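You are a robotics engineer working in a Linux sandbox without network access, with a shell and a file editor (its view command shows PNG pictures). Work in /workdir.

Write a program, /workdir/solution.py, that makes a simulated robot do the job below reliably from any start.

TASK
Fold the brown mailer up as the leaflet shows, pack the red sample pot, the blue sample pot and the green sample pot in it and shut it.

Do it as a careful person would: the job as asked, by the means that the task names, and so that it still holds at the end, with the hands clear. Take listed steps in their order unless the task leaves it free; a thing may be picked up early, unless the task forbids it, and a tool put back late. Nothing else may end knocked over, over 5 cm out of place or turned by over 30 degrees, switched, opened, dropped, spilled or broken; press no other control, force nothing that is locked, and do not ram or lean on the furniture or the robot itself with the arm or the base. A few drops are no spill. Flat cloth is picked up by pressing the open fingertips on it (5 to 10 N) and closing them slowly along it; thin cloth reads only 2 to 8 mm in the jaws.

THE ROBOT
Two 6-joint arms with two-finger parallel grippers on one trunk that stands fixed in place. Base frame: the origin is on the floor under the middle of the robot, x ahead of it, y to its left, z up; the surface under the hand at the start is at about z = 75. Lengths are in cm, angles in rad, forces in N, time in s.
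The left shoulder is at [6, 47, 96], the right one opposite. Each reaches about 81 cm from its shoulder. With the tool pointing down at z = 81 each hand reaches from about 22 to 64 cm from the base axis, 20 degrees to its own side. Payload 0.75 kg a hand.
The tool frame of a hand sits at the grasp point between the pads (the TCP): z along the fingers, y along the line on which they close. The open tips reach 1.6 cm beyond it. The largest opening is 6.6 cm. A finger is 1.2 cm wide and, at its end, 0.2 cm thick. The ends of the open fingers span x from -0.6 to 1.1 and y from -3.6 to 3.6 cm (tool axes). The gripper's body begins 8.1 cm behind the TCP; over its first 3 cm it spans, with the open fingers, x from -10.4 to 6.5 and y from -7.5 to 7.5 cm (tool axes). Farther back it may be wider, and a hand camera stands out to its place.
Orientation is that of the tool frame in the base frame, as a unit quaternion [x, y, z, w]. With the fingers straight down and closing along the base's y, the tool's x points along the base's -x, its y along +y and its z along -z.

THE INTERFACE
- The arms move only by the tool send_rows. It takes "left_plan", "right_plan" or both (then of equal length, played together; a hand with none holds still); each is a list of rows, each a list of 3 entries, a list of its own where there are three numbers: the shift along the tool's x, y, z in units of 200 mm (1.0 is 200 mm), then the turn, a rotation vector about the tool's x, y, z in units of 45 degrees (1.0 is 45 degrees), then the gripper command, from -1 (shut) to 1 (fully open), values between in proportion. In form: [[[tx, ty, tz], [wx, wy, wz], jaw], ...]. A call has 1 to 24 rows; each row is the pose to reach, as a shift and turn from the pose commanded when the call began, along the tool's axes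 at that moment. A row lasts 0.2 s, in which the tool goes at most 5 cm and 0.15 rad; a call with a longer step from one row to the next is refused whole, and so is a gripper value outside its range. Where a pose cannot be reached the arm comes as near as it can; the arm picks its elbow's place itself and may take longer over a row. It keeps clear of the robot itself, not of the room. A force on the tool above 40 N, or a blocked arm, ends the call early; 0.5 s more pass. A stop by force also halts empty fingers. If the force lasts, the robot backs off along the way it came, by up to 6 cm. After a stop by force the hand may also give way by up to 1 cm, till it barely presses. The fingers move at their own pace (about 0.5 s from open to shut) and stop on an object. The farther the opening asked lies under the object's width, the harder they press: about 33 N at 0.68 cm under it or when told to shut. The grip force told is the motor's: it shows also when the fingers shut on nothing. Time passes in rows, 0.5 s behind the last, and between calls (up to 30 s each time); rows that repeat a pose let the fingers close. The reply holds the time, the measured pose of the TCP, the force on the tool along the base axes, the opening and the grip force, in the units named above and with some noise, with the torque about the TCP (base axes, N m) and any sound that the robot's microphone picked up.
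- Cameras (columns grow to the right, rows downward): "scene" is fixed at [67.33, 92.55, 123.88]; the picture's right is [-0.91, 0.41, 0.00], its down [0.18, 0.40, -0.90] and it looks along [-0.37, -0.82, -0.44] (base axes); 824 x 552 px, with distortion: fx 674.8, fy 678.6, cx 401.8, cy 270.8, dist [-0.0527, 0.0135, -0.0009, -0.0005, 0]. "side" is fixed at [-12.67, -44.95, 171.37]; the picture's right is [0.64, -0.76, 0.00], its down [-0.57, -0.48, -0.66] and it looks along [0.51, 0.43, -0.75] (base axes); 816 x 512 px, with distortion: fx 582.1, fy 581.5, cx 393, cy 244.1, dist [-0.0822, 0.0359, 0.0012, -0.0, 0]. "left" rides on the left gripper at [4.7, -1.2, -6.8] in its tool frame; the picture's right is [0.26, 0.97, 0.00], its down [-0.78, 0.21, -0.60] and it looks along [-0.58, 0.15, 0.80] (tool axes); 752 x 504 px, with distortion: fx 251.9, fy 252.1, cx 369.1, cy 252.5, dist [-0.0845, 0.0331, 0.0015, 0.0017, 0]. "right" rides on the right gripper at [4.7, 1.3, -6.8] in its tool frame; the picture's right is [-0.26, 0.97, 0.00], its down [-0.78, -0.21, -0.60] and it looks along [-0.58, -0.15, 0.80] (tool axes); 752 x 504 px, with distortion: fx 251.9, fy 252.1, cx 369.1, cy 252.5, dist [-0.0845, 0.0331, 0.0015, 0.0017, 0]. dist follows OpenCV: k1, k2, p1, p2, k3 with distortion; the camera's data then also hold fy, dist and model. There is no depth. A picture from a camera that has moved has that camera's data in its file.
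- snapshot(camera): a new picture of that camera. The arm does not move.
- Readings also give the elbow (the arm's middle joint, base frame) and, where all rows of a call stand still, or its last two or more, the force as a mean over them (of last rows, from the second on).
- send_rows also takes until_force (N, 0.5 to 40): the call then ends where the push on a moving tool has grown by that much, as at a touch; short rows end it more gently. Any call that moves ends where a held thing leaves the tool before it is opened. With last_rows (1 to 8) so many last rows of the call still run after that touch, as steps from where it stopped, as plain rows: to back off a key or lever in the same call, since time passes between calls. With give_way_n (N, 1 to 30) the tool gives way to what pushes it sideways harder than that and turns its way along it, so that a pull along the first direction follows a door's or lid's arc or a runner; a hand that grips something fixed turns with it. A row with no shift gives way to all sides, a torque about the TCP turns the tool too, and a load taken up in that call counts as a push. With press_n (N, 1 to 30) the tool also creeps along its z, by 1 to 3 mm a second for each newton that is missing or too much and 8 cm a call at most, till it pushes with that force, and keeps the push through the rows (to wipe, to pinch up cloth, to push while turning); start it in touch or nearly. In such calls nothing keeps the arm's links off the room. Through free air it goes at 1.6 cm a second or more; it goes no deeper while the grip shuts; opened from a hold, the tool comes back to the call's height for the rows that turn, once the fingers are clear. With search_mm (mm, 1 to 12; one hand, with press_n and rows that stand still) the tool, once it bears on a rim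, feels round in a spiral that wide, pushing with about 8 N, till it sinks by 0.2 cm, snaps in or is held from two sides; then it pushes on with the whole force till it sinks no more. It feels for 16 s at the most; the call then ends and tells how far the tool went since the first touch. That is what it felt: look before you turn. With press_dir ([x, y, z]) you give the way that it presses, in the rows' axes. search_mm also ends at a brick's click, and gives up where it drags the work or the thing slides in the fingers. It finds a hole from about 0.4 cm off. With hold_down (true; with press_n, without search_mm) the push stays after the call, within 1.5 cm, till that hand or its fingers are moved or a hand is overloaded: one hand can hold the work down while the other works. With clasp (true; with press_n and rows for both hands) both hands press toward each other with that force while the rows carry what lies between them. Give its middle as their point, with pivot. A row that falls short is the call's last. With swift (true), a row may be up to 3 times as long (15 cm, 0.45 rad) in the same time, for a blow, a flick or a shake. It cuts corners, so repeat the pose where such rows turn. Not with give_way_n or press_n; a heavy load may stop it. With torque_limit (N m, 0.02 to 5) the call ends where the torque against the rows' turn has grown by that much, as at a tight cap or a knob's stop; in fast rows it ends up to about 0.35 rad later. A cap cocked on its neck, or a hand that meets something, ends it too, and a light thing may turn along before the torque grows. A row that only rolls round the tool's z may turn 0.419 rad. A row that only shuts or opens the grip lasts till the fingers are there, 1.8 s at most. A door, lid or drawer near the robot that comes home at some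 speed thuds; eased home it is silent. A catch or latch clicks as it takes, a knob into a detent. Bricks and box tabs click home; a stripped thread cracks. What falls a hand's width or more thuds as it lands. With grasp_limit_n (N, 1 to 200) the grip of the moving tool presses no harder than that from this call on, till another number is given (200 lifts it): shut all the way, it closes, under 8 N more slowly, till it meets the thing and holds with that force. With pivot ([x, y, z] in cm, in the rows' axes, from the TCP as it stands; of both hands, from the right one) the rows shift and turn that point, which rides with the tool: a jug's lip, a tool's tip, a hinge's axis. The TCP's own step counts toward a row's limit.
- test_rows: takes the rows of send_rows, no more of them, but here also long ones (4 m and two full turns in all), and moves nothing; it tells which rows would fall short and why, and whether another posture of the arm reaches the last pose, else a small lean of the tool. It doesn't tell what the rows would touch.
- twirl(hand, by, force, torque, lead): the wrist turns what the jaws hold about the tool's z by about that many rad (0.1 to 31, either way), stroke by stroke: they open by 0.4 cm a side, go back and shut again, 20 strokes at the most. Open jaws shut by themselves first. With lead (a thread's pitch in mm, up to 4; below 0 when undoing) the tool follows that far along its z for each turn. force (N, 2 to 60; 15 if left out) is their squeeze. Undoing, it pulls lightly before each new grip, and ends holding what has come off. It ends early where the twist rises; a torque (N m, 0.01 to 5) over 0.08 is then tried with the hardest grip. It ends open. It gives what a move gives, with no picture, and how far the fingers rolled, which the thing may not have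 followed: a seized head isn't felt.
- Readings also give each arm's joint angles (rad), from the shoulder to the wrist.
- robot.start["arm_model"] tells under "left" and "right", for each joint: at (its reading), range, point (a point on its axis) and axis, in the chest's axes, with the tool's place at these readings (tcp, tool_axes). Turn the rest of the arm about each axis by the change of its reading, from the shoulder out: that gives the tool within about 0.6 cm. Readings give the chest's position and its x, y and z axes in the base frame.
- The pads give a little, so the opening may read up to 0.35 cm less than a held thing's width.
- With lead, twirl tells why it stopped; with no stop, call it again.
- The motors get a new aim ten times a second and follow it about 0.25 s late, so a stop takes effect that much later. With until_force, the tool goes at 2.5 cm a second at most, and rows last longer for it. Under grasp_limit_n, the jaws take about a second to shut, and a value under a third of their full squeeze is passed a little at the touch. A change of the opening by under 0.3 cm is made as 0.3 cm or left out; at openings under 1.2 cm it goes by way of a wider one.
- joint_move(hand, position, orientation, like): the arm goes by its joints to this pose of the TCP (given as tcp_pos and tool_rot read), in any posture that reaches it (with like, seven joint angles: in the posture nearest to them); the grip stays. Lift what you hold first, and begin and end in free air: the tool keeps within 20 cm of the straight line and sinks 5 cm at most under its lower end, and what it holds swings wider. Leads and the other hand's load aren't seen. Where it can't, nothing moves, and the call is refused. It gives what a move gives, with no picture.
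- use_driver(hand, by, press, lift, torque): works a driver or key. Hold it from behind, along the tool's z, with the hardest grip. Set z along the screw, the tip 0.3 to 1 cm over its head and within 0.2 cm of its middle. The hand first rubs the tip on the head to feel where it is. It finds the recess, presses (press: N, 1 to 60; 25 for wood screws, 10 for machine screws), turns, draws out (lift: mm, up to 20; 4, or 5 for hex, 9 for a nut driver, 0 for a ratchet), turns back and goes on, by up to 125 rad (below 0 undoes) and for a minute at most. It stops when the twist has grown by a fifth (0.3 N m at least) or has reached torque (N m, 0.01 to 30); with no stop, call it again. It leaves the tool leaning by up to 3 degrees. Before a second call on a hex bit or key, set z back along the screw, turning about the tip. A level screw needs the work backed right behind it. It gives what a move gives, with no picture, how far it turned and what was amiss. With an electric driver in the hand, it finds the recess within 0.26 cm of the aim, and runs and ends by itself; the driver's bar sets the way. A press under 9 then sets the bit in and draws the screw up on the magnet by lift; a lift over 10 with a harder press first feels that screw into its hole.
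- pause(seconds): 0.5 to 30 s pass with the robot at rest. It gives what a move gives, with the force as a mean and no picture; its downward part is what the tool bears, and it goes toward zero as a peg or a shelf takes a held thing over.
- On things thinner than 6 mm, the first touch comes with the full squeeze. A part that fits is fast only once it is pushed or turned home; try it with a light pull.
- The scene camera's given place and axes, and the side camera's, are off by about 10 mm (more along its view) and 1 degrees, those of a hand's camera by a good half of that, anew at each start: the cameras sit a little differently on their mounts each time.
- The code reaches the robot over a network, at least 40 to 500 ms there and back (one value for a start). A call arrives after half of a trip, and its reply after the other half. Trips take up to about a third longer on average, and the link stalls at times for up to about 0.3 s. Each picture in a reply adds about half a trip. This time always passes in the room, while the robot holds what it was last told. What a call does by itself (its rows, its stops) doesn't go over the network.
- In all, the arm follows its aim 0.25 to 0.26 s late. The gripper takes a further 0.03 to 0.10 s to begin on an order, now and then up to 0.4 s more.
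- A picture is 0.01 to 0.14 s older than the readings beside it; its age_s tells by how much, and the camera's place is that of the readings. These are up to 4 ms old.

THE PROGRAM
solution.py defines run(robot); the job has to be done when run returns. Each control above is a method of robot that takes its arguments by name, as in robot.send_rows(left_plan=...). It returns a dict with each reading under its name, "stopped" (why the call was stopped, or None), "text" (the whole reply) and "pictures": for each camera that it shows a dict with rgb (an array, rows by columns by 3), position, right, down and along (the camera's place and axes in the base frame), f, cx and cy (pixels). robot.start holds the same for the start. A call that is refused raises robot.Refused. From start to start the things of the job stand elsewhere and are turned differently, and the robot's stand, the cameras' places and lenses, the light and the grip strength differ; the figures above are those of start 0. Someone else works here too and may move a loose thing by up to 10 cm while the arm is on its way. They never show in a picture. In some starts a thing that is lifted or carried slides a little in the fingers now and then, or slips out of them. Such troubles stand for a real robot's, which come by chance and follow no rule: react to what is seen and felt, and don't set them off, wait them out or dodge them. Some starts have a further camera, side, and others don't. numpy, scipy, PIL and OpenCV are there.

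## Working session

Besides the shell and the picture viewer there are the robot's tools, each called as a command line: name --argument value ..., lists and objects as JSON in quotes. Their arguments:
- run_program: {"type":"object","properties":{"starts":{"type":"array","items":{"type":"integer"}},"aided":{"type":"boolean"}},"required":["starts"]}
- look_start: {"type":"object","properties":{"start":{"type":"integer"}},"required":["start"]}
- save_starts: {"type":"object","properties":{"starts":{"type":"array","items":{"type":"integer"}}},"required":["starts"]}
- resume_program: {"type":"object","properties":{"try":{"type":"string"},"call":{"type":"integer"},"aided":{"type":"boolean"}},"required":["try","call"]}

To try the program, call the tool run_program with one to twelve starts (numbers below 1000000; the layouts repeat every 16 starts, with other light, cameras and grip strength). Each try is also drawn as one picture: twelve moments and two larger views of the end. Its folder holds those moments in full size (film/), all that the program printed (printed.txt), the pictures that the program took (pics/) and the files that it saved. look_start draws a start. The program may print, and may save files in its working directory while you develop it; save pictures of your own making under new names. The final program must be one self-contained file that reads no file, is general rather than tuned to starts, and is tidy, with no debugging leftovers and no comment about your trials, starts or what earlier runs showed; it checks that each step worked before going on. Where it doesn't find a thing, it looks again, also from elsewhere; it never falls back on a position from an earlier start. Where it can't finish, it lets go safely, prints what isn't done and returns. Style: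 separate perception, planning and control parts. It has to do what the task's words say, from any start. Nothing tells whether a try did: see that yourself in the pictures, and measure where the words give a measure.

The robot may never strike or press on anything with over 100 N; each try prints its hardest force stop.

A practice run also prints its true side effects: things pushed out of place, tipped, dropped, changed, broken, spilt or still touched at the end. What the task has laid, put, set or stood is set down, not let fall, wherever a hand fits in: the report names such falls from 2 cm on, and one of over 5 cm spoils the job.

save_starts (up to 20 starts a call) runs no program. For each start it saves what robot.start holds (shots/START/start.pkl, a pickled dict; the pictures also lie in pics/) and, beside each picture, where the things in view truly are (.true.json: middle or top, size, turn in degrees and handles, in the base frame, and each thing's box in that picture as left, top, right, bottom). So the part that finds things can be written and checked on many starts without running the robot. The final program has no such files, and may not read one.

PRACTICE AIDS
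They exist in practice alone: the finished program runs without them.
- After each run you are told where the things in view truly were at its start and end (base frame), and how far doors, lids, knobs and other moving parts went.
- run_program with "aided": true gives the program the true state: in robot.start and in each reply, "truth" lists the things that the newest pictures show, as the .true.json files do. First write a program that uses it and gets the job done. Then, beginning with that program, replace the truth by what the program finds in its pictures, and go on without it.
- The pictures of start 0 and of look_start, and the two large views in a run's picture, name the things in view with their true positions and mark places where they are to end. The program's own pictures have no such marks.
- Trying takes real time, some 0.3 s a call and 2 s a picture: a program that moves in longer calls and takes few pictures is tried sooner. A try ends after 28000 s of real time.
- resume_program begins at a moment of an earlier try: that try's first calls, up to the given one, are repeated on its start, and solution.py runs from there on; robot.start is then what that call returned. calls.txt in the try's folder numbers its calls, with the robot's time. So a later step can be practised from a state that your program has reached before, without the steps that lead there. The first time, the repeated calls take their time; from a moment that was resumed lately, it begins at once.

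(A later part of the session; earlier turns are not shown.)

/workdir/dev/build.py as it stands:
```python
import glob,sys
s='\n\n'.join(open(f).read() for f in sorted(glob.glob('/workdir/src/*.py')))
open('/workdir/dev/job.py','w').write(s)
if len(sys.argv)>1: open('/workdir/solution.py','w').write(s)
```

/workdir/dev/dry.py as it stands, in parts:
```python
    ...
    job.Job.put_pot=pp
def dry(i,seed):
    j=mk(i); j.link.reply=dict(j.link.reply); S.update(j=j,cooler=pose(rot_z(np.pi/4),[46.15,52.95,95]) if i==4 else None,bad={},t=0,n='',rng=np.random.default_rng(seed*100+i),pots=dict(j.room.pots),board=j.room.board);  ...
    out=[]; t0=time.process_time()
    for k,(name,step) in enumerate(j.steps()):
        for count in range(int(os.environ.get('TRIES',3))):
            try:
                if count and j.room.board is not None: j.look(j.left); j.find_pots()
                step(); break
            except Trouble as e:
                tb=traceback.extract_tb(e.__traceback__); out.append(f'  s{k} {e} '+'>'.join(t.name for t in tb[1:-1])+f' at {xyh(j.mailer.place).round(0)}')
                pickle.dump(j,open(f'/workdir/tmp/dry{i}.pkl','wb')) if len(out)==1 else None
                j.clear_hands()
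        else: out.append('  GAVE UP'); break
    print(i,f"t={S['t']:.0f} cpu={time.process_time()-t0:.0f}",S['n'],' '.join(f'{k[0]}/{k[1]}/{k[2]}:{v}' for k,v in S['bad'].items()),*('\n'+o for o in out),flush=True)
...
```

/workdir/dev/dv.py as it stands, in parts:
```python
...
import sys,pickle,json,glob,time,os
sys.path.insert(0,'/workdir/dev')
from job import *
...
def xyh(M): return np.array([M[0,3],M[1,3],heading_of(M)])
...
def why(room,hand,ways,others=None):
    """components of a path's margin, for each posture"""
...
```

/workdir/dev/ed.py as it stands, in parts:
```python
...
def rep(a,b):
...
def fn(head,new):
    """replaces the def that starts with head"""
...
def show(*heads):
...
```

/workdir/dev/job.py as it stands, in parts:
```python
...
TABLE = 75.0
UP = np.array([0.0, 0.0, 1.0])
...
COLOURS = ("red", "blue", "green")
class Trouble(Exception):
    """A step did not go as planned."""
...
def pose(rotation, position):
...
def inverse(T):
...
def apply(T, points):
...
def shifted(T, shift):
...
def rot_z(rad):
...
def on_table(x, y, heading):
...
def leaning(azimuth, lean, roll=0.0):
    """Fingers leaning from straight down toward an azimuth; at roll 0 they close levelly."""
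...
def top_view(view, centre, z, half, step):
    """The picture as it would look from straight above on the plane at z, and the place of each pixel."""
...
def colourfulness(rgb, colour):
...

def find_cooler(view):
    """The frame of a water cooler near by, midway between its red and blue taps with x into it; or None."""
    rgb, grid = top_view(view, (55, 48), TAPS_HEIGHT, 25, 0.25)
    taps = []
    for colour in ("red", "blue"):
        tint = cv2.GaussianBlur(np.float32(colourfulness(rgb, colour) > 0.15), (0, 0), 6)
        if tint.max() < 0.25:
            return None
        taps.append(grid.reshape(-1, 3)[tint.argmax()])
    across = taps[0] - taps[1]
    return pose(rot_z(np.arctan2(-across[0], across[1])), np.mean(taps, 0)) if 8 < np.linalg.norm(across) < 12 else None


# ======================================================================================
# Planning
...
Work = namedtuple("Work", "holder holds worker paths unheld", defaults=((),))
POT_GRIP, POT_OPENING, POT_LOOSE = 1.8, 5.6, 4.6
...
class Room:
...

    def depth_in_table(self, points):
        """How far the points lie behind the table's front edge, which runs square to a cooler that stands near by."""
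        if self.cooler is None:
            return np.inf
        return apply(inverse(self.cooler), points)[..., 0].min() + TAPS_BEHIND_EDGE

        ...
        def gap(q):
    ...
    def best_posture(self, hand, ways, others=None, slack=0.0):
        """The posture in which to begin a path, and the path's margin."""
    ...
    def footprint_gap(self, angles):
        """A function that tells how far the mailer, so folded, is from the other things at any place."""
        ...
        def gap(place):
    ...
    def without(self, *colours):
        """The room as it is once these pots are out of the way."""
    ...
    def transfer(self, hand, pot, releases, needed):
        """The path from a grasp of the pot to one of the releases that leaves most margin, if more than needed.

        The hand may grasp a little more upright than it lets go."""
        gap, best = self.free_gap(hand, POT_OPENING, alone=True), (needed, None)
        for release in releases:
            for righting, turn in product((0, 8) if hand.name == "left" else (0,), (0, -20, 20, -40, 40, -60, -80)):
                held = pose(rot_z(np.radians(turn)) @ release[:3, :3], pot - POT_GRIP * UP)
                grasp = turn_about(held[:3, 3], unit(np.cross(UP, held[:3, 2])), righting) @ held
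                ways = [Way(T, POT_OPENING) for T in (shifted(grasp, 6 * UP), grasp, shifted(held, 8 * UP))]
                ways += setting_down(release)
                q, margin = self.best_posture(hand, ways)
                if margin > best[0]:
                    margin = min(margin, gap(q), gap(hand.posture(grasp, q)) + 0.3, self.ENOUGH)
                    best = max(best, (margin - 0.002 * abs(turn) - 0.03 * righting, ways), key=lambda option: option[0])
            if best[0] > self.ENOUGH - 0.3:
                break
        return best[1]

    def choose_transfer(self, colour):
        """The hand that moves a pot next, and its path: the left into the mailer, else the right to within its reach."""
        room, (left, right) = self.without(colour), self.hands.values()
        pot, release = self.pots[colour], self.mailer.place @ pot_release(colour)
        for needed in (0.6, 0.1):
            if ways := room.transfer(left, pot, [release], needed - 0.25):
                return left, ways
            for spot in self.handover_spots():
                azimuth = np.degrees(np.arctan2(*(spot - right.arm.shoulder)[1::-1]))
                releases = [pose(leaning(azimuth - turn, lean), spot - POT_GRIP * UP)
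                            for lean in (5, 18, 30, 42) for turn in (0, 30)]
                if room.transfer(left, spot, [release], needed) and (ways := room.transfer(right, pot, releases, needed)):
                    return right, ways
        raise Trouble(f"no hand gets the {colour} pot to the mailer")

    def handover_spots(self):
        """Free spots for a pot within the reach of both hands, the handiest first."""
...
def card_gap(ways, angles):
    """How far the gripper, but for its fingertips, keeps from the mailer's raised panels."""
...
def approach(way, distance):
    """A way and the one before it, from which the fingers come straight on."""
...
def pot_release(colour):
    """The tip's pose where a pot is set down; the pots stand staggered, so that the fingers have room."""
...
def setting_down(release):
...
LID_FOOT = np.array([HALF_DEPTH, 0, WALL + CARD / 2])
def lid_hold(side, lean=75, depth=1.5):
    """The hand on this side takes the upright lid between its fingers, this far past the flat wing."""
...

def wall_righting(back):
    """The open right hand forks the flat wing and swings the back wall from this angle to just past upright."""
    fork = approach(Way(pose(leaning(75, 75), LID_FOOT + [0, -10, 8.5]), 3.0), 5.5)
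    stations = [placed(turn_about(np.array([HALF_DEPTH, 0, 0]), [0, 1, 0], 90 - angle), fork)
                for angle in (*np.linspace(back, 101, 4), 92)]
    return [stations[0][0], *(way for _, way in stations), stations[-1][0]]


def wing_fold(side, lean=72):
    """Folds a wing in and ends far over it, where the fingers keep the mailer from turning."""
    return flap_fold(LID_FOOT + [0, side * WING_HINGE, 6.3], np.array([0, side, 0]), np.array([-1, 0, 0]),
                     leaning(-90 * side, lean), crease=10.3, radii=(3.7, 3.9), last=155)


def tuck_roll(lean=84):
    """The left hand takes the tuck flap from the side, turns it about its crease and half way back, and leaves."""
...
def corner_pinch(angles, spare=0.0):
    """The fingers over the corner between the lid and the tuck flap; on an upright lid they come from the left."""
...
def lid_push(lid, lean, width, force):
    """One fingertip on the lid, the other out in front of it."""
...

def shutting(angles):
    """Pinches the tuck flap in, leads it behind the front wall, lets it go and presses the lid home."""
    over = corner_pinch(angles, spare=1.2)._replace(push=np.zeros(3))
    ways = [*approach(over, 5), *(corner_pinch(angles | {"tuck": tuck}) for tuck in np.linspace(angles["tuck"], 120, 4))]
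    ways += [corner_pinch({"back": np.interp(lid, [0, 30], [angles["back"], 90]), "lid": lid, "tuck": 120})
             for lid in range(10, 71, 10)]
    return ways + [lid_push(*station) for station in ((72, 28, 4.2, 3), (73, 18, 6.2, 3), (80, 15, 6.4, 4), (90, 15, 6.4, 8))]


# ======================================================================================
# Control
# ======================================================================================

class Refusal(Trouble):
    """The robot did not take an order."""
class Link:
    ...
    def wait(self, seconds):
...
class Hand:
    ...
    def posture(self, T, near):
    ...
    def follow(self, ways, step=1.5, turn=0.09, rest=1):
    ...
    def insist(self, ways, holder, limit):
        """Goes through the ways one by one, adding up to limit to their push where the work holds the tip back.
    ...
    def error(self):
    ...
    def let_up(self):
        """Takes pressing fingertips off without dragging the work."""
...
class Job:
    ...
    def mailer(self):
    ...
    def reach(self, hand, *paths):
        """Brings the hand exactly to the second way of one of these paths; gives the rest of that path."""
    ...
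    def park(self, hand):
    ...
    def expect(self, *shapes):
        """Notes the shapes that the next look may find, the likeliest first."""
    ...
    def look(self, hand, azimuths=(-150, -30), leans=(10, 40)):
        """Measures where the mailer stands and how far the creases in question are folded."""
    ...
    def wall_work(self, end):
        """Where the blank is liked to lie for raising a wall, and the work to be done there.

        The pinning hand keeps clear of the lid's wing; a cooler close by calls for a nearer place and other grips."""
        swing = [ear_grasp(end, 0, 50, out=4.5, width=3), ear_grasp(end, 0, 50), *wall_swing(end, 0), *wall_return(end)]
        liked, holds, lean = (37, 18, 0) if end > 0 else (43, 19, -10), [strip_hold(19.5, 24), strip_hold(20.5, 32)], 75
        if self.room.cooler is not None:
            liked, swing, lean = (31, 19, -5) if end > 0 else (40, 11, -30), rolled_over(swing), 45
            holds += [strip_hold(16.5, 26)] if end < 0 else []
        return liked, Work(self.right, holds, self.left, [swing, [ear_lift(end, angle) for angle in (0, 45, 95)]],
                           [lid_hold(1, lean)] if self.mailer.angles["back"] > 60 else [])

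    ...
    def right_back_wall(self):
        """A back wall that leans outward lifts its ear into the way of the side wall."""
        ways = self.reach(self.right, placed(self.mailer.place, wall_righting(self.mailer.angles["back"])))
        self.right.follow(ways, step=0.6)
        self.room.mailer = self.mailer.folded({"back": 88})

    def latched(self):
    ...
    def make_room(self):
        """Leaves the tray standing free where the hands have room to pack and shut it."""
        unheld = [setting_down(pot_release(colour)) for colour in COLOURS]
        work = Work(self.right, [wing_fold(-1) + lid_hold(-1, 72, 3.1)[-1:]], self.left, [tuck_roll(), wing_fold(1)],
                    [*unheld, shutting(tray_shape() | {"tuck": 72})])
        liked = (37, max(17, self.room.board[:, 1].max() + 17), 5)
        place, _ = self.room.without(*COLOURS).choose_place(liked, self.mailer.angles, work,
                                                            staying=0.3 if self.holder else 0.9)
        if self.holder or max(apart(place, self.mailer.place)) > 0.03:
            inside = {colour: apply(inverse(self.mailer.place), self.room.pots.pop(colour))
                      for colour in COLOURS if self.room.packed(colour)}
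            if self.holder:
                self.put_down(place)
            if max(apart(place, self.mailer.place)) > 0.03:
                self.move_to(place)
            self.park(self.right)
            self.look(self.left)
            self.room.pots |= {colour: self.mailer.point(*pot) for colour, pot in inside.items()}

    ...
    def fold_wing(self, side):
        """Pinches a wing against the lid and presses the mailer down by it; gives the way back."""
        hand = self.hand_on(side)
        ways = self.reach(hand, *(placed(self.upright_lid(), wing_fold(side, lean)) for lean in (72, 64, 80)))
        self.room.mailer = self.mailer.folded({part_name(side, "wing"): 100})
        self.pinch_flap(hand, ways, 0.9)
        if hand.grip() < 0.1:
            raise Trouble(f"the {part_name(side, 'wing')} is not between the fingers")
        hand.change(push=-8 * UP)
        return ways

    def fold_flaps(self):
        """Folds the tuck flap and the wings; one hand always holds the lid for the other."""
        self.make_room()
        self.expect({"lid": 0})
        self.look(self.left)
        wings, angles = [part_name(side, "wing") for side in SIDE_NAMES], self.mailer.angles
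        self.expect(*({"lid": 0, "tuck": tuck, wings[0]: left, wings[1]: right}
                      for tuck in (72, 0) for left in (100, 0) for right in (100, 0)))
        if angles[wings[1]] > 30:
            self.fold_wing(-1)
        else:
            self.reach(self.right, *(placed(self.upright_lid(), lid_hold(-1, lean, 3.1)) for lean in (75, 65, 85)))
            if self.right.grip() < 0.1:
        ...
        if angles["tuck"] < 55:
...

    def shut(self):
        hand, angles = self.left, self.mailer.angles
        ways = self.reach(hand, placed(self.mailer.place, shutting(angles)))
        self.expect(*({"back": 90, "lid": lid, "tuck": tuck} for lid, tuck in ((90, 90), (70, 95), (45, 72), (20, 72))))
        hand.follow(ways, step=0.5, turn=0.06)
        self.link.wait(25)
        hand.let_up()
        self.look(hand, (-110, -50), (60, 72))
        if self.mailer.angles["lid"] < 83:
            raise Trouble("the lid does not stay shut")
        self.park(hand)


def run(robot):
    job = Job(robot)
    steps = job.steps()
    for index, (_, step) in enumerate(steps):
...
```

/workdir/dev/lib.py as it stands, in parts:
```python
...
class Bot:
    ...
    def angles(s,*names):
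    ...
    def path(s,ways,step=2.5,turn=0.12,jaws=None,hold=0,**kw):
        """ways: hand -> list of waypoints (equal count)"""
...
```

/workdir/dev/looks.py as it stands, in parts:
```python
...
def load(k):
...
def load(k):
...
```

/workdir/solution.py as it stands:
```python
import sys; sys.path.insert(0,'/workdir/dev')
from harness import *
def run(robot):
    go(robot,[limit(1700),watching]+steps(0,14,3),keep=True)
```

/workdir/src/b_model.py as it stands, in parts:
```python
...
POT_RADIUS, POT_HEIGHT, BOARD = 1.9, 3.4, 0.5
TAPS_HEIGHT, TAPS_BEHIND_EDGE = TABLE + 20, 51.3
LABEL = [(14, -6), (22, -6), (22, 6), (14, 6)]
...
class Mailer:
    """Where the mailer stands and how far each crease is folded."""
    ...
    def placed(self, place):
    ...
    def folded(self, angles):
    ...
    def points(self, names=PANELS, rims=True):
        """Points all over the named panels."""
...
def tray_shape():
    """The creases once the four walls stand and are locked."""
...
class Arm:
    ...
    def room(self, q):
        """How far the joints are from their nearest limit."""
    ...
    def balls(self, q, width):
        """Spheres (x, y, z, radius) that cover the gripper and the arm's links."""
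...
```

```bash
cd /workdir && sed -n 1,30p src/b_model.py && cat > tmp/e1.py <<'E'
import sys; sys.path.insert(0,'/workdir/dev')
from ed import *
# cooler
fn('def find_cooler','''
def find_cooler(view):
    """The frame of a water cooler near by, midway between its red and blue taps with x into it; or None."""
    rgb, grid = top_view(view, (55, 48), TAPS_HEIGHT, 25, 0.25)
    faces = []
    for colour in ("red", "blue"):
        tint = cv2.GaussianBlur(np.float32(colourfulness(rgb, colour) > 0.15), (0, 0), 6)
        if tint.max() < 0.25:
            return None
        faces.append(grid.reshape(-1, 3)[tint.argmax()])
    across = faces[0] - faces[1]
    R = rot_z(np.arctan2(-across[0], across[1]))
    return pose(R, np.mean(faces, 0) + TAP_RADIUS * R[:, 0]) if 8 < np.linalg.norm(across) < 12 else None
''')
rep('TAPS_HEIGHT, TAPS_BEHIND_EDGE = TABLE + 20, 51.3','TAPS_HEIGHT, TAP_RADIUS, TAPS_BEHIND_EDGE = TABLE + 20, 1.8, 51.3')
fn('def depth_in_table','''
    def cramped(self):
        """Whether the robot stands so askew at the table that the cooler reaches into the left hand's room."""
        return self.cooler is not None and self.cooler[0, 3] < 60

    def depth_in_table(self, points):
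        """How far the points lie behind the table's front edge, which runs square to a cooler that stands near by."""
        return apply(inverse(self.cooler), points)[..., 0].min() + TAPS_BEHIND_EDGE if self.cramped() else np.inf
''')
rep('''        if self.room.cooler is not None:
            liked''','''        if self.room.cramped():
            liked''')
# hand-over
rep('''                    margin = min(margin, gap(q), gap(hand.posture(grasp, q)) + 0.3, self.ENOUGH)
''','''                    margin = min(margin, gap(q), gap(hand.posture(grasp, q)) + 0.3, self.ENOUGH)
                    for rise in (0, 2, 7) if hand.name == "right" else ():
                        letting_go = hand.posture(shifted(release, rise * UP), q)
                        margin = -np.inf if letting_go is None else min(margin, gap(letting_go) + 0.3 * (rise == 0))
''')
rep('for lean in (5, 18, 30, 42) for turn in (0, 30)]','for lean in (5, 18, 30, 42) for turn in (0, 30, -30)]')
# back wall
rep('def wall_righting(back):','def wall_righting(back, lean):')
rep('pose(leaning(75, 75), LID_FOOT','pose(leaning(75, lean), LID_FOOT')
rep('''        ways = self.reach(self.right, placed(self.mailer.place, wall_righting(self.mailer.angles["back"])))
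        self.right.follow(ways, step=0.6)
        self.room.mailer = self.mailer.folded({"back": 88})
''','''        paths = [placed(self.mailer.place, wall_righting(self.mailer.angles["back"], lean)) for lean in (75, 60, 45)]
        if any(self.room.best_posture(self.right, path, self.left.balls())[1] > 0 for path in paths):
            self.right.follow(self.reach(self.right, *paths), step=0.6)
            self.room.mailer = self.mailer.folded({"back": 88})
''')
# shut
fn('def shutting','''
def shutting(angles):
    """Pinches the tuck flap in, leads it behind the front wall, lets it go and presses the lid home.

    A lid that is nearly shut already is only pressed."""
    pressing = [lid_push(80, 15, 6.4, 4), *[lid_push(92, 15, 6.4, 8)] * 3]
    if angles["lid"] > 72:
        return [*approach(lid_push(68, 15, 6.4, 0), 4), *pressing]
    over = corner_pinch(angles, spare=1.2)._replace(push=np.zeros(3))
    ways = [*approach(over, 5), *(corner_pinch(angles | {"tuck": tuck}) for tuck in np.linspace(angles["tuck"], 122, 4))]
    ways += [corner_pinch({"back": np.interp(lid, [0, 30], [angles["back"], 90]), "lid": lid, "tuck": min(122 + lid / 4, 130)})
             for lid in range(12, 73, 10) if lid > angles["lid"] - 1]
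    return [*ways, lid_push(73, 28, 4.2, 3), lid_push(74, 18, 6.2, 3), *pressing]
''')
fn('def shut(self)','''
    def shut(self):
        hand = self.left
        ways = self.reach(hand, placed(self.mailer.place, shutting(self.mailer.angles)))
        self.expect(*({"back": 90, "lid": lid, "tuck": tuck} for lid, tuck in ((90, 90), (70, 95), (52, 68), (20, 72))))
        if ways[:-9]:
            hand.follow(ways[:-9], step=0.5, turn=0.06)
        hand.insist(ways[-9:], self.right, 6)
        self.link.wait(25)
        home = hand.error()[2] > -0.5
        hand.let_up()
        self.look(hand, (-110, -50), (60, 72))
        if not home or self.mailer.angles["lid"] < 80:
            raise Trouble("the lid does not stay shut")
        self.park(hand)
''')
E
python3 tmp/e1.py && python3 dev/build.py && cat > tmp/q1.py <<'E'
import sys; sys.path.insert(0,'/workdir/dev')
from dv import *
for A in (tray_shape()|{'tuck':72},tray_shape()|{'tuck':64,'lid':54},tray_shape()|{'tuck':90,'lid':85}):
    for w in shutting(A): 
        y=w.pose[:3,1]*w.width/2; print(w.pose[:3,3].round(1),'lean %.0f'%np.degrees(np.arccos(-w.pose[2,2])),'w%.2f'%w.width,w.push.round(1),(w.pose[:3,3]+y).round(1),(w.pose[:3,3]-y).round(1))
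    print()
for lid in (55,60,62,65,70,72):
    print(lid,[ (t,Mailer(np.eye(4),tray_shape()|{'lid':lid,'tuck':t}).points(['tuck'])[:,[0,2]][lambda:0].round(1) if 0 else (lambda P:P[P[:,2].argmin()][[0,2]].round(1).tolist())(Mailer(np.eye(4),tray_shape()|{'lid':lid,'tuck':t}).points(['tuck']))) for t in (100,105,110,120,130)])
E
python3 tmp/q1.py
```

```text
# ======================================================================================
# Models: the mailer and the robot
# ======================================================================================
# The mailer's frame lies under the middle of its base: u toward the lid, v to the left.
# A side is +1 (left) or -1 (right); an end is +1 (back, with the lid) or -1 (front).

CARD = 0.3
HALF_DEPTH, HALF_WIDTH, WALL = 5.9, 9.0, 6.3
STRIP_HINGE, STRIP_TOP, INNER_WALL = 9.3, 0.7, 6.1
EAR, LID, TUCK, WING, WING_HINGE = 5.3, 11.45, 5.55, 5.25, 8.25
PINCHED = 1.0
POT_RADIUS, POT_HEIGHT, BOARD = 1.9, 3.4, 0.5
TAPS_HEIGHT, TAPS_BEHIND_EDGE = TABLE + 20, 51.3
LABEL = [(14, -6), (22, -6), (22, 6), (14, 6)]
SIDE_NAMES, END_NAMES = {1: "left", -1: "right"}, {1: "back", -1: "front"}

Panel = namedtuple("Panel", "parent hinge axis corners rim along fill")


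def ear_name(end, side):
    return f"{SIDE_NAMES[side]} {END_NAMES[end]} ear"


def part_name(side, part):
    return f"{SIDE_NAMES[side]} {part}"


def make_panel(parent, hinge, outward, corners):
    corners = np.array(corners, float)
    rim, along = [], []
[ 7.5  3.3 19. ] lean 64 w6.55 [0. 0. 0.] [ 9.4  3.3 16.4] [ 5.6  3.3 21.7]
[ 4.5  0.  16.9] lean 64 w6.55 [0. 0. 0.] [ 6.4  0.  14.2] [ 2.6  0.  19.5]
[ 4.5  0.  16.9] lean 64 w5.35 [-0.  0. -4.] [ 6.1  0.  14.7] [ 2.9  0.  19. ]
[ 4.4  0.  16.4] lean 59 w4.79 [-0.  0. -4.] [ 6.1  0.  14.7] [ 2.7  0.  18.1]
[ 4.4  0.  15.9] lean 54 w4.12 [-0.  0. -4.] [ 6.1  0.  14.7] [ 2.8  0.  17.2]
[ 4.6  0.  15.5] lean 49 w3.37 [-0.  0. -4.] [ 6.1  0.  14.7] [ 3.1  0.  16.3]
[ 2.8  0.  15. ] lean 37 w3.22 [ 0.1  0.  -4.1] [ 4.3  0.  14.6] [ 1.2  0.  15.4]
[ 1.4  0.  14.3] lean 28 w3.10 [ 0.6  0.  -4.1] [ 2.9  0.  14.2] [-0.1  0.  14.4]
[ 0.2  0.  13.3] lean 22 w2.98 [ 0.9  0.  -3.9] [ 1.7  0.  13.5] [-1.3  0.  13.2]
[-0.9  0.  12.2] lean 22 w2.98 [ 0.6  0.  -3. ] [ 0.5  0.  12.7] [-2.4  0.  11.8]
[-1.8  0.  11. ] lean 28 w2.98 [ 0.1  0.  -2.3] [-0.5  0.  11.6] [-3.2  0.  10.3]
[-2.5  0.   9.6] lean 37 w2.98 [-0.6  0.  -2. ] [-1.3  0.  10.5] [-3.7  0.   8.7]
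[-2.9  0.   8.1] lean 47 w2.98 [-0.7  0.  -2.2] [-1.9  0.   9.1] [-3.9  0.   7. ]
[-3.8  0.   8. ] lean 28 w4.20 [-0.9  0.  -2.9] [-1.9  0.   9. ] [-5.7 -0.   7. ]
[-4.9  0.   7.9] lean 18 w6.20 [-0.8  0.  -2.9] [-2.   0.   8.9] [-7.9 -0.   7. ]
[-5.3  0.   7.2] lean 15 w6.40 [-0.7  0.  -3.9] [-2.2  0.   8. ] [-8.4 -0.   6.4]
[-5.4  0.   5.5] lean 15 w6.40 [ 0.3  0.  -8. ] [-2.4  0.   6.3] [-8.5 -0.   4.7]
[-5.4  0.   5.5] lean 15 w6.40 [ 0.3  0.  -8. ] [-2.4  0.   6.3] [-8.5 -0.   4.7]
[-5.4  0.   5.5] lean 15 w6.40 [ 0.3  0.  -8. ] [-2.4  0.   6.3] [-8.5 -0.   4.7]

[-3.1  0.6 16.6] lean 8 w6.60 [0. 0. 0.] [ 0.2  0.6 16.3] [-6.4  0.6 16.8]
[-3.5  0.  11.6] lean 8 w6.60 [0. 0. 0.] [-0.2  0.  11.4] [-6.8  0.  11.8]
[-3.5  0.  11.6] lean 8 w5.59 [-0.1  0.  -2.2] [-0.7  0.  11.4] [-6.3  0.  11.8]
[-3.2  0.  11.2] lean 9 w4.98 [-0.1  0.  -2.2] [-0.7  0.  11.4] [-5.6  0.  10.9]
[-2.7  0.  10.9] lean 17 w4.23 [-0.1  0.  -2.2] [-0.7  0.  11.4] [-4.8  0.  10.3]
[-2.2  0.  10.7] lean 26 w3.37 [-0.1  0.  -2.2] [-0.7  0.  11.4] [-3.7  0.  10. ]
[-2.5  0.   9.6] lean 37 w2.98 [-0.6  0.  -2. ] [-1.3  0.  10.5] [-3.7  0.   8.7]
[-2.9  0.   8.1] lean 47 w2.98 [-0.7  0.  -2.2] [-1.9  0.   9.1] [-3.9  0.   7. ]
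[-3.8  0.   8. ] lean 28 w4.20 [-0.9  0.  -2.9] [-1.9  0.   9. ] [-5.7 -0.   7. ]
[-4.9  0.   7.9] lean 18 w6.20 [-0.8  0.  -2.9] [-2.   0.   8.9] [-7.9 -0.   7. ]
[-5.3  0.   7.2] lean 15 w6.40 [-0.7  0.  -3.9] [-2.2  0.   8. ] [-8.4 -0.   6.4]
[-5.4  0.   5.5] lean 15 w6.40 [ 0.3  0.  -8. ] [-2.4  0.   6.3] [-8.5 -0.   4.7]
[-5.4  0.   5.5] lean 15 w6.40 [ 0.3  0.  -8. ] [-2.4  0.   6.3] [-8.5 -0.   4.7]
[-5.4  0.   5.5] lean 15 w6.40 [ 0.3  0.  -8. ] [-2.4  0.   6.3] [-8.5 -0.   4.7]

[-5.8  0.  12.7] lean 15 w6.40 [0. 0. 0.] [-2.7  0.  13.5] [-8.9 -0.  11.9]
[-4.8  0.   8.9] lean 15 w6.40 [-0.  0. -0.] [-1.7  0.   9.7] [-7.9 -0.   8. ]
[-5.3  0.   7.2] lean 15 w6.40 [-0.7  0.  -3.9] [-2.2  0.   8. ] [-8.4 -0.   6.4]
[-5.4  0.   5.5] lean 15 w6.40 [ 0.3  0.  -8. ] [-2.4  0.   6.3] [-8.5 -0.   4.7]
[-5.4  0.   5.5] lean 15 w6.40 [ 0.3  0.  -8. ] [-2.4  0.   6.3] [-8.5 -0.   4.7]
[-5.4  0.   5.5] lean 15 w6.40 [ 0.3  0.  -8. ] [-2.4  0.   6.3] [-8.5 -0.   4.7]

55 [(100, [-6.0, 8.1]), (105, [-5.5, 7.9]), (110, [-5.1, 7.7]), (120, [-4.1, 7.5]), (130, [-3.1, 7.5])]
60 [(100, [-6.1, 7.0]), (105, [-5.6, 6.9]), (110, [-5.1, 6.7]), (120, [-4.2, 6.6]), (130, [-3.2, 6.7])]
62 [(100, [-6.1, 6.6]), (105, [-5.6, 6.5]), (110, [-5.1, 6.4]), (120, [-4.2, 6.3]), (130, [-3.2, 6.4])]
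65 [(100, [-6.1, 6.0]), (105, [-5.6, 5.8]), (110, [-5.1, 5.8]), (120, [-4.1, 5.7]), (130, [-3.2, 5.9])]
70 [(100, [-6.0, 4.9]), (105, [-5.5, 4.9]), (110, [-5.0, 4.8]), (120, [-4.0, 4.9]), (130, [-3.1, 5.1])]
72 [(100, [-5.9, 4.5]), (105, [-5.4, 4.5]), (110, [-4.9, 4.4]), (120, [-4.0, 4.5]), (130, [-3.0, 4.8])]
```

```bash
cd /workdir
sed -i "s/cooler=pose(rot_z(np.pi\/4),\[46.15,52.95,95\]) if i==4 else None/cooler=on_cooler() if i==4 else None/" dev/dry.py && sed -i "s/^def dry(i,seed):/def on_cooler():\n    x,y,a=map(float,os.environ.get('COOLER','46.05,52.95,42').split(',')); return pose(rot_z(np.radians(a)),[x,y,95])\ndef dry(i,seed):/" dev/dry.py && cat dev/dryall.sh && time bash dev/dryall.sh 1
```

```text
export OMP_NUM_THREADS=1 OPENBLAS_NUM_THREADS=1; cd /workdir
(timeout 570 python3 dev/dry.py $1 0 1 2 3 4 5 6 7 > tmp/d0.txt 2>&1 &  timeout 570 python3 dev/dry.py $1 8 9 10 11 12 13 14 15 > tmp/d1.txt 2>&1; wait); cat tmp/d0.txt tmp/d1.txt | cut -c1-260
0 t=1257 cpu=50 ddtH 
1 t=1227 cpu=21 dt 
2 t=1156 cpu=21 dt 
3 t=1256 cpu=16 dtG 
4 t=949 cpu=107 ddddddt  
  s10 no room to work on the mailer pack>make_room at [37. 10.  0.] 
  s10 no room to work on the mailer pack>make_room at [37. 10. -0.] 
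  s10 no room to work on the mailer pack>make_room at [37.  9. -0.] 
  GAVE UP
5 t=1287 cpu=33 dtH 
6 t=1158 cpu=16 dt 
7 t=1558 cpu=40 ddtGHHH  
  s9 the tabs of the left wall do not click home  at [38. 12. 25.]
8 t=1328 cpu=43 ddtHH 
9 t=1422 cpu=21 ddtHGG  
  s6 the tabs of the right wall do not click home  at [33. 15.  7.]
10 t=1164 cpu=16 dt 
11 t=1220 cpu=21 dt 
12 t=1360 cpu=30 tHH 
13 t=1225 cpu=21 dt 
14 t=1255 cpu=16 dtG 
15 t=1474 cpu=44 ddtHHH  
  s9 the tabs of the left wall do not click home  at [38. 13. 26.]
real	5m7.187s
user	8m38.540s
sys	0m0.415s
```

```bash
cd /workdir && cat > tmp/q1.py <<'E'
import sys; sys.path.insert(0,'/workdir/dev')
from dv import *
j=pickle.load(open('tmp/dry4.pkl','rb')); R=j.room
print(xyh(j.mailer.place),R.board.round(1),R.pots)
paths={'rw':(j.right,wing_fold(-1) + lid_hold(-1, 72, 3.1)[-1:]),'tuck':(j.left,tuck_roll()),'lw':(j.left,wing_fold(1)),'shut':(j.left,shutting(tray_shape() | {"tuck": 72}))}
for c in COLOURS: paths[c]=(j.left,setting_down(pot_release(c)))
Rw=R.without(*COLOURS); gap=Rw.footprint_gap(j.mailer.angles)
for x,y,a in product((33,37,41),(11,14,17),(-10,5,20)):
    P=on_table(x,y,a); print((x,y,a),'foot %.1f'%gap(P),' '.join(f'{k} {Rw.best_posture(h,placed(P,w),None,1.5)[1]:.1f}' for k,(h,w) in paths.items()))
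E
python3 tmp/q1.py
```

```text
[37.06  9.63  0.17] [[ 62.3  -0.4]
 [ 55.2   6.6]
 [ 37.7 -11.2]
 [ 44.8 -18.2]] {'red': array([ 44.7, -11.2,  78.9]), 'blue': array([50. , -5.8, 78.9]), 'green': array([55.2, -0.5, 78.9])}
(33, 11, -10) foot 2.7 rw -0.2 tuck 3.0 lw -1.9 shut -0.2 red 0.6 blue 0.8 green 2.0
(33, 11, 5) foot 3.4 rw -2.5 tuck 3.8 lw 1.9 shut -0.2 red 0.6 blue 0.6 green 2.0
(33, 11, 20) foot 4.7 rw -2.2 tuck -inf lw 1.7 shut -0.2 red 1.1 blue 0.9 green 2.2
(33, 14, -10) foot 4.7 rw 1.9 tuck 0.6 lw -4.5 shut -0.2 red 0.6 blue 0.8 green 2.0
(33, 14, 5) foot 5.4 rw -1.2 tuck 3.6 lw 0.1 shut -0.2 red 0.6 blue 0.6 green 2.0
(33, 14, 20) foot 6.0 rw -1.6 tuck -inf lw 1.5 shut -0.2 red 1.1 blue 0.9 green 2.2
(33, 17, -10) foot 6.7 rw 3.4 tuck -1.8 lw -6.9 shut -0.2 red 0.6 blue 0.8 green 2.0
(33, 17, 5) foot 7.4 rw 1.1 tuck 3.3 lw -1.5 shut -0.2 red 0.6 blue 0.6 green 2.0
(33, 17, 20) foot 6.0 rw -inf tuck -inf lw 1.4 shut -0.2 red 1.1 blue 0.9 green 2.2
(37, 11, -10) foot 5.7 rw -2.1 tuck 1.0 lw -3.6 shut -0.7 red 2.8 blue 4.0 green 4.4
(37, 11, 5) foot 5.0 rw -3.2 tuck 4.2 lw -1.0 shut 1.6 red 3.7 blue 4.0 green 4.4
(37, 11, 20) foot 5.0 rw -inf tuck 1.9 lw 3.8 shut 2.1 red 4.0 blue 4.4 green 4.1
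(37, 14, -10) foot 7.7 rw 0.1 tuck -1.6 lw -6.4 shut 0.0 red 2.4 blue 3.5 green 4.0
(37, 14, 5) foot 8.4 rw -1.5 tuck 2.0 lw -3.1 shut 1.6 red 3.3 blue 4.0 green 4.4
(37, 14, 20) foot 9.7 rw -inf tuck 1.5 lw 3.6 shut 2.1 red 4.3 blue 4.4 green 4.7
(37, 17, -10) foot 9.7 rw 2.1 tuck -4.2 lw -9.1 shut 0.5 red 2.0 blue 3.1 green 3.6
(37, 17, 5) foot 10.4 rw -0.6 tuck 0.1 lw -4.9 shut 1.6 red 2.9 blue 4.0 green 4.1
(37, 17, 20) foot 10.0 rw -inf tuck 1.4 lw 1.9 shut 1.4 red 3.8 blue 4.4 green 4.7
(41, 11, -10) foot 3.0 rw -3.2 tuck -0.4 lw -3.5 shut -inf red 3.0 blue 4.1 green 4.1
(41, 11, 5) foot 2.2 rw -3.2 tuck 1.7 lw -3.6 shut 0.6 red 3.8 blue 4.2 green 3.8
(41, 11, 20) foot 2.2 rw -inf tuck 3.9 lw 3.1 shut 3.0 red 3.4 blue 3.8 green 3.5
(41, 14, -10) foot 5.1 rw -1.6 tuck -3.3 lw -6.2 shut -inf red 2.6 blue 3.7 green 4.3
(41, 14, 5) foot 4.3 rw -3.0 tuck -0.7 lw -5.9 shut 1.0 red 3.5 blue 4.6 green 4.4
(41, 14, 20) foot 4.3 rw -inf tuck 3.6 lw 1.4 shut 3.2 red 4.0 blue 4.4 green 4.1
(41, 17, -10) foot 12.7 rw 0.2 tuck -6.1 lw -8.8 shut -inf red 2.2 blue 3.3 green 4.0
(41, 17, 5) foot 13.3 rw -2.1 tuck -2.9 lw -8.1 shut 1.3 red 3.0 blue 4.2 green 4.4
(41, 17, 20) foot 14.0 rw -inf tuck 3.5 lw -0.8 shut 0.3 red 4.0 blue 5.0 green 4.7
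```

```bash
cd /workdir && cat > tmp/q1.py <<'E'
import sys; sys.path.insert(0,'/workdir/dev')
from dv import *
j=pickle.load(open('tmp/dry4.pkl','rb')); R=j.room
Rw=R.without(*COLOURS); gap=Rw.footprint_gap(j.mailer.angles)
why(Rw,j.right,placed(on_table(37,11,5),wing_fold(-1)))
why(Rw,j.right,placed(on_table(37,14,20),wing_fold(-1)))
why(Rw,j.left,placed(on_table(37,14,5),wing_fold(1)))
for x,y,a in product((35,38),(11,14,17),(0,7,14,21)):
    P=on_table(x,y,a); print((x,y,a),'rw',*(f'{Rw.best_posture(j.right,placed(P,wing_fold(-1,l)+lid_hold(-1,l,3.1)[-1:]),None,1.5)[1]:.1f}' for l in (72,64,56,48)),'lw',*(f'{Rw.best_posture(j.left,placed(P,wing_fold(1,l)),None,1.5)[1]:.1f}' for l in (72,64,56,48)),'tuck %.1f'%Rw.best_posture(j.left,placed(P,tuck_roll()),None,1.5)[1],'shut %.1f'%Rw.best_posture(j.left,placed(P,shutting(tray_shape()|{'tuck':72})),None,1.5)[1])
print([round(card_gap(wing_fold(1,l)[:2],tray_shape()|{'tuck':72}),1) for l in (72,64,56,48)],[round(card_gap(wing_fold(1,l)[-1:],tray_shape()|{'tuck':72,'left wing':155}),1) for l in (72,64,56,48)])
E
python3 tmp/q1.py; python3 -c "
import sys; sys.path.insert(0,'dev')
from ed import *
show('def gripper_balls','class Arm')"; grep -n "GRIPPER\|FINGER_BALLS" src/b_model.py
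```

```text
   right [ 0.5  0.7  1.5  1.5  1.1 -2.1] lim/sing/fixed/far/other [ 5.7  5.7 -3.2 10.7 99. ] 
   right [ 0.5  0.7  1.5 -1.6 -1.1  1. ] lim/sing/fixed/far/other [ 5.7  5.7 -3.2 10.7 99. ] 
   right [ 0.5  1.3  0.4  1.3  1.4 -1.6] lim/sing/fixed/far/other [99. 99. 99. 99. 99.] breaks at 0: [ 0.52  1.26  0.41  1.27  1.37 -1.61] -> [array([ 0.52,  1.26,  0.41,  1.27,  1.37, -1.61]), array([ 0.52,  1.26,  0.41, -1.87, -1.37,  1
   right [ 0.5  1.3  0.4 -1.9 -1.4  1.5] lim/sing/fixed/far/other [99. 99. 99. 99. 99.] breaks at 0: [ 0.52  1.26  0.41 -1.87 -1.37  1.53] -> [array([ 0.52,  1.26,  0.41,  1.27,  1.37, -1.61]), array([ 0.52,  1.26,  0.41, -1.87, -1.37,  1
   left [-0.1  0.5  2.   1.4  1.3 -2.5] lim/sing/fixed/far/other [ 7.1  7.5 -3.1 14.9 99. ] 
   left [-0.1  0.5  2.  -1.8 -1.3  0.7] lim/sing/fixed/far/other [ 7.5  7.5 -3.1 14.9 99. ] 
(35, 11, 0) rw -3.2 -1.5 1.4 2.9 lw -1.3 -0.2 1.3 3.3 tuck 3.9 shut 0.3
(35, 11, 7) rw -3.1 -0.9 1.8 2.1 lw 1.3 2.1 3.3 4.5 tuck 4.3 shut 0.3
(35, 11, 14) rw -2.6 -0.6 1.3 0.9 lw 4.5 4.8 4.5 3.7 tuck 2.3 shut 0.4
(35, 11, 21) rw -3.2 -2.0 -0.7 -1.4 lw 2.5 2.9 3.5 2.9 tuck 0.6 shut 0.6
(35, 14, 0) rw -1.0 0.6 2.7 2.1 lw -3.5 -2.5 -1.0 0.8 tuck 1.7 shut 0.3
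(35, 14, 7) rw -1.1 0.6 1.8 1.2 lw -0.6 0.1 1.2 2.6 tuck 4.1 shut 0.3
(35, 14, 14) rw -1.6 0.3 0.5 -0.1 lw 3.1 3.5 4.2 4.1 tuck 2.1 shut 0.4
(35, 14, 21) rw -inf -inf -inf -inf lw 2.3 2.6 3.1 3.4 tuck -inf shut 0.6
(35, 17, 0) rw 0.7 2.3 1.9 1.3 lw -5.5 -4.5 -3.2 -1.5 tuck -0.3 shut 0.3
(35, 17, 7) rw -0.1 1.4 0.9 0.2 lw -2.2 -1.6 -0.7 0.5 tuck 2.6 shut 0.3
(35, 17, 14) rw -0.8 -0.1 -0.7 -inf lw 1.6 2.0 2.5 3.3 tuck 2.0 shut 0.4
(35, 17, 21) rw -inf -inf -inf -inf lw 2.2 2.5 2.9 3.7 tuck -inf shut 0.6
(38, 11, 0) rw -3.2 -1.8 1.1 2.2 lw -3.1 -1.9 -0.3 1.7 tuck 2.1 shut 1.0
(38, 11, 7) rw -3.2 -1.1 1.3 1.3 lw -0.9 -0.0 1.3 3.0 tuck 4.2 shut 2.1
(38, 11, 14) rw -3.2 -1.7 -0.0 -0.4 lw 2.3 2.9 3.8 4.0 tuck 3.9 shut 2.6
(38, 11, 21) rw -inf -inf -inf -inf lw 4.1 4.4 3.9 3.2 tuck 2.1 shut 3.0
(38, 14, 0) rw -2.2 0.1 2.0 1.4 lw -5.5 -4.4 -2.8 -0.9 tuck -0.3 shut 1.4
(38, 14, 7) rw -2.3 0.1 0.9 0.3 lw -3.0 -2.2 -1.0 0.6 tuck 2.1 shut 2.4
(38, 14, 14) rw -3.0 -1.5 -1.1 -inf lw 0.5 1.0 1.8 2.9 tuck 3.7 shut 2.6
(38, 14, 21) rw -inf -inf -inf -inf lw 3.7 4.1 4.3 3.6 tuck 1.8 shut 3.0
(38, 17, 0) rw -0.0 1.6 1.1 0.3 lw -7.7 -6.7 -5.3 -3.4 tuck -2.5 shut 1.7
(38, 17, 7) rw -0.7 0.4 -0.2 -1.4 lw -4.8 -4.1 -3.1 -1.7 tuck 0.1 shut 2.4
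(38, 17, 14) rw -inf -inf -inf -inf lw -1.0 -0.6 -0.0 0.9 tuck 3.4 shut 1.9
(38, 17, 21) rw -inf -inf -inf -inf lw 1.5 1.8 2.2 2.8 tuck 1.6 shut 1.0
[np.float64(1.1), np.float64(1.1), np.float64(1.1), np.float64(1.1)] [np.float64(0.1), np.float64(0.1), np.float64(0.1), np.float64(-0.6)]
def gripper_balls(T, width):
    return np.c_[apply(T, GRIPPER[:, :3] + np.outer(GRIPPER[:, 4], [0, width / 2, 0])), GRIPPER[:, 3]]

class Arm:
    """Kinematics of one arm, from its joint angles to its tip frame."""
    UPPER, FORE, HAND = np.array([5.955, 0, 30.0]), 30.0, 19.97
    TIGHTEST_ELBOW = 2.72

    def __init__(self, start, name):
        model = start["arm_model"][name]
        self.shoulder = np.array(model["point"][1]) + np.round(start["chest position"], 1)
        self.sense = model["axis"][0][2]
        self.limits = np.array(model["range"])[JOINTS]
        self.limits[2, 1] = min(self.limits[2, 1], self.TIGHTEST_ELBOW)

    def chain(self, q):
        """The tip frame, and a point on each joint's axis and that axis."""
        R0 = rot_z(self.sense * q[0])
        R1 = R0 @ rot_y(q[1])
        R2 = R1 @ rot_y(q[2])
        R3 = R2 @ rot_z(self.sense * q[3])
        R4 = R3 @ rot_y(q[4])
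        R5 = R4 @ rot_z(self.sense * q[5])
        elbow = self.shoulder + R1 @ self.UPPER
        wrist = elbow + R2[:, 2] * self.FORE
        axes = [self.sense * UP, R0[:, 1], R1[:, 1], self.sense * R2[:, 2], R3[:, 1], self.sense * R4[:, 2]]
        return (pose(R5, wrist + R5[:, 2] * self.HAND) @ TIP,
                np.array([self.shoulder, self.shoulder, elbow, wrist, wrist, wrist]), np.array(axes))

    def forward(self, q):
        return self.chain(q)[0]

    def room(self, q):
        """How far the joints are from their nearest limit."""
        return np.minimum(q - self.limits[:, 0], self.limits[:, 1] - q).min()

    def postures(self, T):
        """The elbow-up joint angles that give this tip frame."""
        reach = apply(T, -TIP[:3, 3] - UP * self.HAND) - self.shoulder
        upper, crook = np.linalg.norm(self.UPPER), np.arctan2(self.UPPER[0], self.UPPER[2])
        cosine = (reach @ reach - upper ** 2 - self.FORE ** 2) / (2 * upper * self.FORE)
        if abs(cosine) >= 1:
            return []
        yaw, bend = np.arctan2(reach[1], reach[0]), np.arccos(cosine)
        lift = (np.arctan2(np.hypot(*reach[:2]), reach[2]) - crook
                - np.arctan2(self.FORE * np.sin(bend), upper + self.FORE * cosine))
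        W = (rot_z(yaw) @ rot_y(lift + bend + crook)).T @ T[:3, :3]
        return [np.array([self.sense * yaw, lift, bend + crook, self.sense * np.arctan2(k * W[1, 2], k * W[0, 2]),
                          k * np.arccos(np.clip(W[2, 2], -1, 1)), self.sense * np.arctan2(k * W[2, 1], -k * W[2, 0])])
                for k in (1, -1)]

    def balls(self, q, width):
        """Spheres (x, y, z, radius) that cover the gripper and the arm's links."""
        T, points, _ = self.chain(q)
        links = np.vstack([np.linspace(points[3], points[2], 9)[1:], np.linspace(points[2], points[1], 7)[1:-1]])
        return np.vstack([gripper_balls(T, width), at_height(links, 3.2)])

    def extent(self, q):
        """How far ahead, and how far from the robot's axis, the gripper reaches."""
        x, y, _ = apply(self.forward(q), GRIPPER[:, :3]).T
        return np.array([(x + GRIPPER[:, 3]).max(), (np.hypot(x, y) + GRIPPER[:, 3]).max()])

209:        x, y, _ = apply(self.forward(q), GRIPPER[:, :3]).T
210:        return np.array([(x + GRIPPER[:, 3]).max(), (np.hypot(x, y) + GRIPPER[:, 3]).max()])
228:GRIPPER = make_gripper()
229:FINGER_BALLS = np.count_nonzero(GRIPPER[:, 4])
233:    return np.c_[apply(T, GRIPPER[:, :3] + np.outer(GRIPPER[:, 4], [0, width / 2, 0])), GRIPPER[:, 3]]
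```

```bash
cd /workdir && cat > tmp/e1.py <<'E'
import sys; sys.path.insert(0,'/workdir/dev')
from ed import *
rep('''        unheld = [setting_down(pot_release(colour)) for colour in COLOURS]
        work = Work(self.right, [wing_fold(-1) + lid_hold(-1, 72, 3.1)[-1:]], self.left, [tuck_roll(), wing_fold(1)],
                    [*unheld, shutting(tray_shape() | {"tuck": 72})])
''','''        unheld = [*(setting_down(pot_release(colour)) for colour in COLOURS), shutting(tray_shape() | {"tuck": 72})]
        lean = 56 if self.room.cramped() else 72
        work = Work(self.right, [wing_fold(-1, lean) + lid_hold(-1, lean, 3.1)[-1:]], self.left,
                    [tuck_roll(), wing_fold(1, lean)], unheld)
''')
rep('wing_fold(side, lean)) for lean in (72, 64, 80)))','wing_fold(side, lean)) for lean in (72, 64, 80, 56)))')
rep('lid_hold(-1, lean, 3.1)) for lean in (75, 65, 85)))','lid_hold(-1, lean, 3.1)) for lean in (75, 65, 85, 56)))')
rep('def wing_fold(side, lean=72):','def wing_fold(side, lean):')
E
python3 tmp/e1.py && python3 dev/build.py && export OMP_NUM_THREADS=1 OPENBLAS_NUM_THREADS=1 && ( (PL=1 python3 dev/dry.py 1 4 > tmp/d0.txt; COOLER=45.4,52.3,44 python3 dev/dry.py 2 4 >> tmp/d0.txt) & (COOLER=46.7,53.6,40 python3 dev/dry.py 3 4 > tmp/d1.txt; COOLER=46.1,52.9,47 python3 dev/dry.py 4 4 >> tmp/d1.txt); wait ); cat tmp/d0.txt tmp/d1.txt | cut -c1-220
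```

```text
   place slide<raise_wall [30.  17.5 -5. ] [  0.  -19.5   0.3]
   place slide<raise_wall [30.  17.5 -5. ] [  0.  -19.5   0.3]
   place slide<raise_wall [30.  17.5 -5. ] [  0.  -19.5   0.3]
   place slide<raise_wall [30.  17.5 -5. ] [  0.  -19.5   0.3]
   place slide<raise_wall [30.  17.5 -5. ] [  0.  -19.5   0.3]
   place slide<raise_wall [30.  17.5 -5. ] [  0.  -19.5   0.3]
   place slide<raise_wall [30.2 17.4 -4.7] [  0.  -19.5   0.3]
   place slide<raise_wall [ 39.    9.5 -30. ] [  0.  -16.5   0.3]
   place slide<raise_wall [ 39.1   9.5 -30.7] [  0.  -16.5   0.3]
   place tip_up<fold_ear [36.  17.4  0. ] [-5.9  0.8  3.5]
   place lower_side<lock_side [34.  15.1 10. ] [-5.9  4.   3.5]
   place tip_up<fold_ear [37.  10.8  0. ] [-5.9  0.8  3.5]
   place lower_side<lock_side [36.8  9.8  0.2] [-5.9 -3.   3.5]
   place make_room<pack [37.1  9.6  0.2] [ 5.9 -5.2 11.8]
   put red right [ 44.7 -11.2  77.1] 18.0 [38.  -6.  76.6]
   put red left [38.  -6.  76.6] 24.0 [39.6  6.7 76.9]
   place make_room<pack [37.2  9.9 -0.1] [ 5.9 -5.2 11.8]
   put blue right [50.  -5.8 77.1] 42.0 [38.  -6.  76.6]
   put blue left [38.  -6.  76.6] 24.0 [39.6 13.1 76.9]
   place make_room<pack [37.2  9.9 -0.1] [ 5.9 -5.2 11.8]
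   place make_room<pack [36.7  9.3 -0.3] [ 5.9 -5.2 11.8]
   place make_room<pack [36.5  9.5  0.8] [ 5.9 -5.2 11.8]
4 t=1062 cpu=134 ddddddt  
  s12 no hand gets the green pot to the mailer pack at [37. 10. -0.] 
  s12 no hand gets the green pot to the mailer pack at [37.  9. -0.] 
  s12 no hand gets the green pot to the mailer pack at [37. 10.  1.] 
  GAVE UP
4 t=1066 cpu=120 ddddddtGG  
  s10 no hand gets the red pot to the mailer pack at [35. 10.  2.] 
  s10 no hand gets the red pot to the mailer pack at [35. 10.  3.] 
  s10 no hand gets the red pot to the mailer pack at [35. 10.  2.] 
  GAVE UP
4 t=1281 cpu=120 dddddt 
4 t=1943 cpu=141 dddddtHHHHHHGH  
  s6 the tabs of the right wall do not click home  at [33. 14. 10.] 
  s9 the tabs of the left wall do not click home  at [38. 12. 24.]
```

```bash
cd /workdir && export OMP_NUM_THREADS=1 && PL=1 TRIES=1 python3 dev/dry.py 1 4 | tail -3; cat > tmp/q1.py <<'E'
import sys; sys.path.insert(0,'/workdir/dev')
from dv import *
j=pickle.load(open('tmp/dry4.pkl','rb')); R=j.room.without('green'); L,Rt=j.left,j.right; pot=j.room.pots['green']; print(pot,xyh(j.mailer.place))
rel=j.mailer.place@pot_release('green')
def best(h,p,rels):
    lo=None
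    for need in (1.0,0.6,0.3,0.1,-0.2,-0.6,-1.2):
        if R.transfer(h,p,rels,need): return need
print('direct',best(L,pot,[rel]))
for spot in j.room.handover_spots():
    az=np.degrees(np.arctan2(*(spot - Rt.arm.shoulder)[1::-1]))
    f=lambda roll,turns,leans:[pose(leaning(az - turn, lean,roll), spot - POT_GRIP * UP) for lean in leans for turn in turns]
    l=best(L,spot,[rel])
    print(spot,'left',l,*(('right',best(Rt,pot,f(0,(0,30,-30),(5,18,30,42))),best(Rt,pot,f(180,(0,30,-30),(5,18,30,42))),best(Rt,pot,f(0,(0,30,-30),(50,)))) if l is not None else ()))
E
python3 tmp/q1.py; sed -n 212,229p src/b_model.py
```

```text
4 t=1040 cpu=126 ddddddt  
  s12 no hand gets the green pot to the mailer pack at [37. 10. -0.] 
  GAVE UP
[55.2 -0.5 78.9] [37.16  9.9  -0.09]
direct None
[38.  -6.  78.4] left -0.2 right 0.3 0.6 0.6
[ 44.  -10.   78.9] left None
[ 44.  -12.   78.9] left None
[ 46.  -10.   78.9] left None
[48.  -8.  78.9] left None
[ 46.  -12.   78.9] left None
[ 48.  -10.   78.9] left None

def make_gripper():
    """Spheres in the tip frame: x, y, z, radius, and the finger they ride on (0 for the body)."""
    balls = []
    for finger in (1, -1):
        for back in (0.4, 1.2, 2.2, 3.4, 4.8, 6.3, 7.8):
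            half = 0.1 + min(back, 6.8) * 0.17
            spread = 0.6 + min(back, 6.8) * 0.35 - half
            for x in [0] if back < 1 else [-spread, spread] if back < 3 else [-spread, 0, spread]:
                balls.append([x - 0.06 * back, finger * half, -back, max(half, 0.35), finger])
    balls += [[x, y, -11.2, 1.7, 0] for x in (-2.0, 1.2) for y in np.linspace(-6, 6, 7)]
    balls += [[4.2, y, z, 2.1, 0] for y in (-1.2, 1.2) for z in (-9.8, -11.6)]
    balls += [[-8.4, y, z, 2.5, 0] for y in (-1, 1) for z in (-14.4, -16.1)] + [[-4.9, 0, -14.6, 2, 0]]
    return np.array(balls + [[-0.44, 0, z, 3.6, 0] for z in (-14.6, -18.1, -21.6)])


GRIPPER = make_gripper()
FINGER_BALLS = np.count_nonzero(GRIPPER[:, 4])
```

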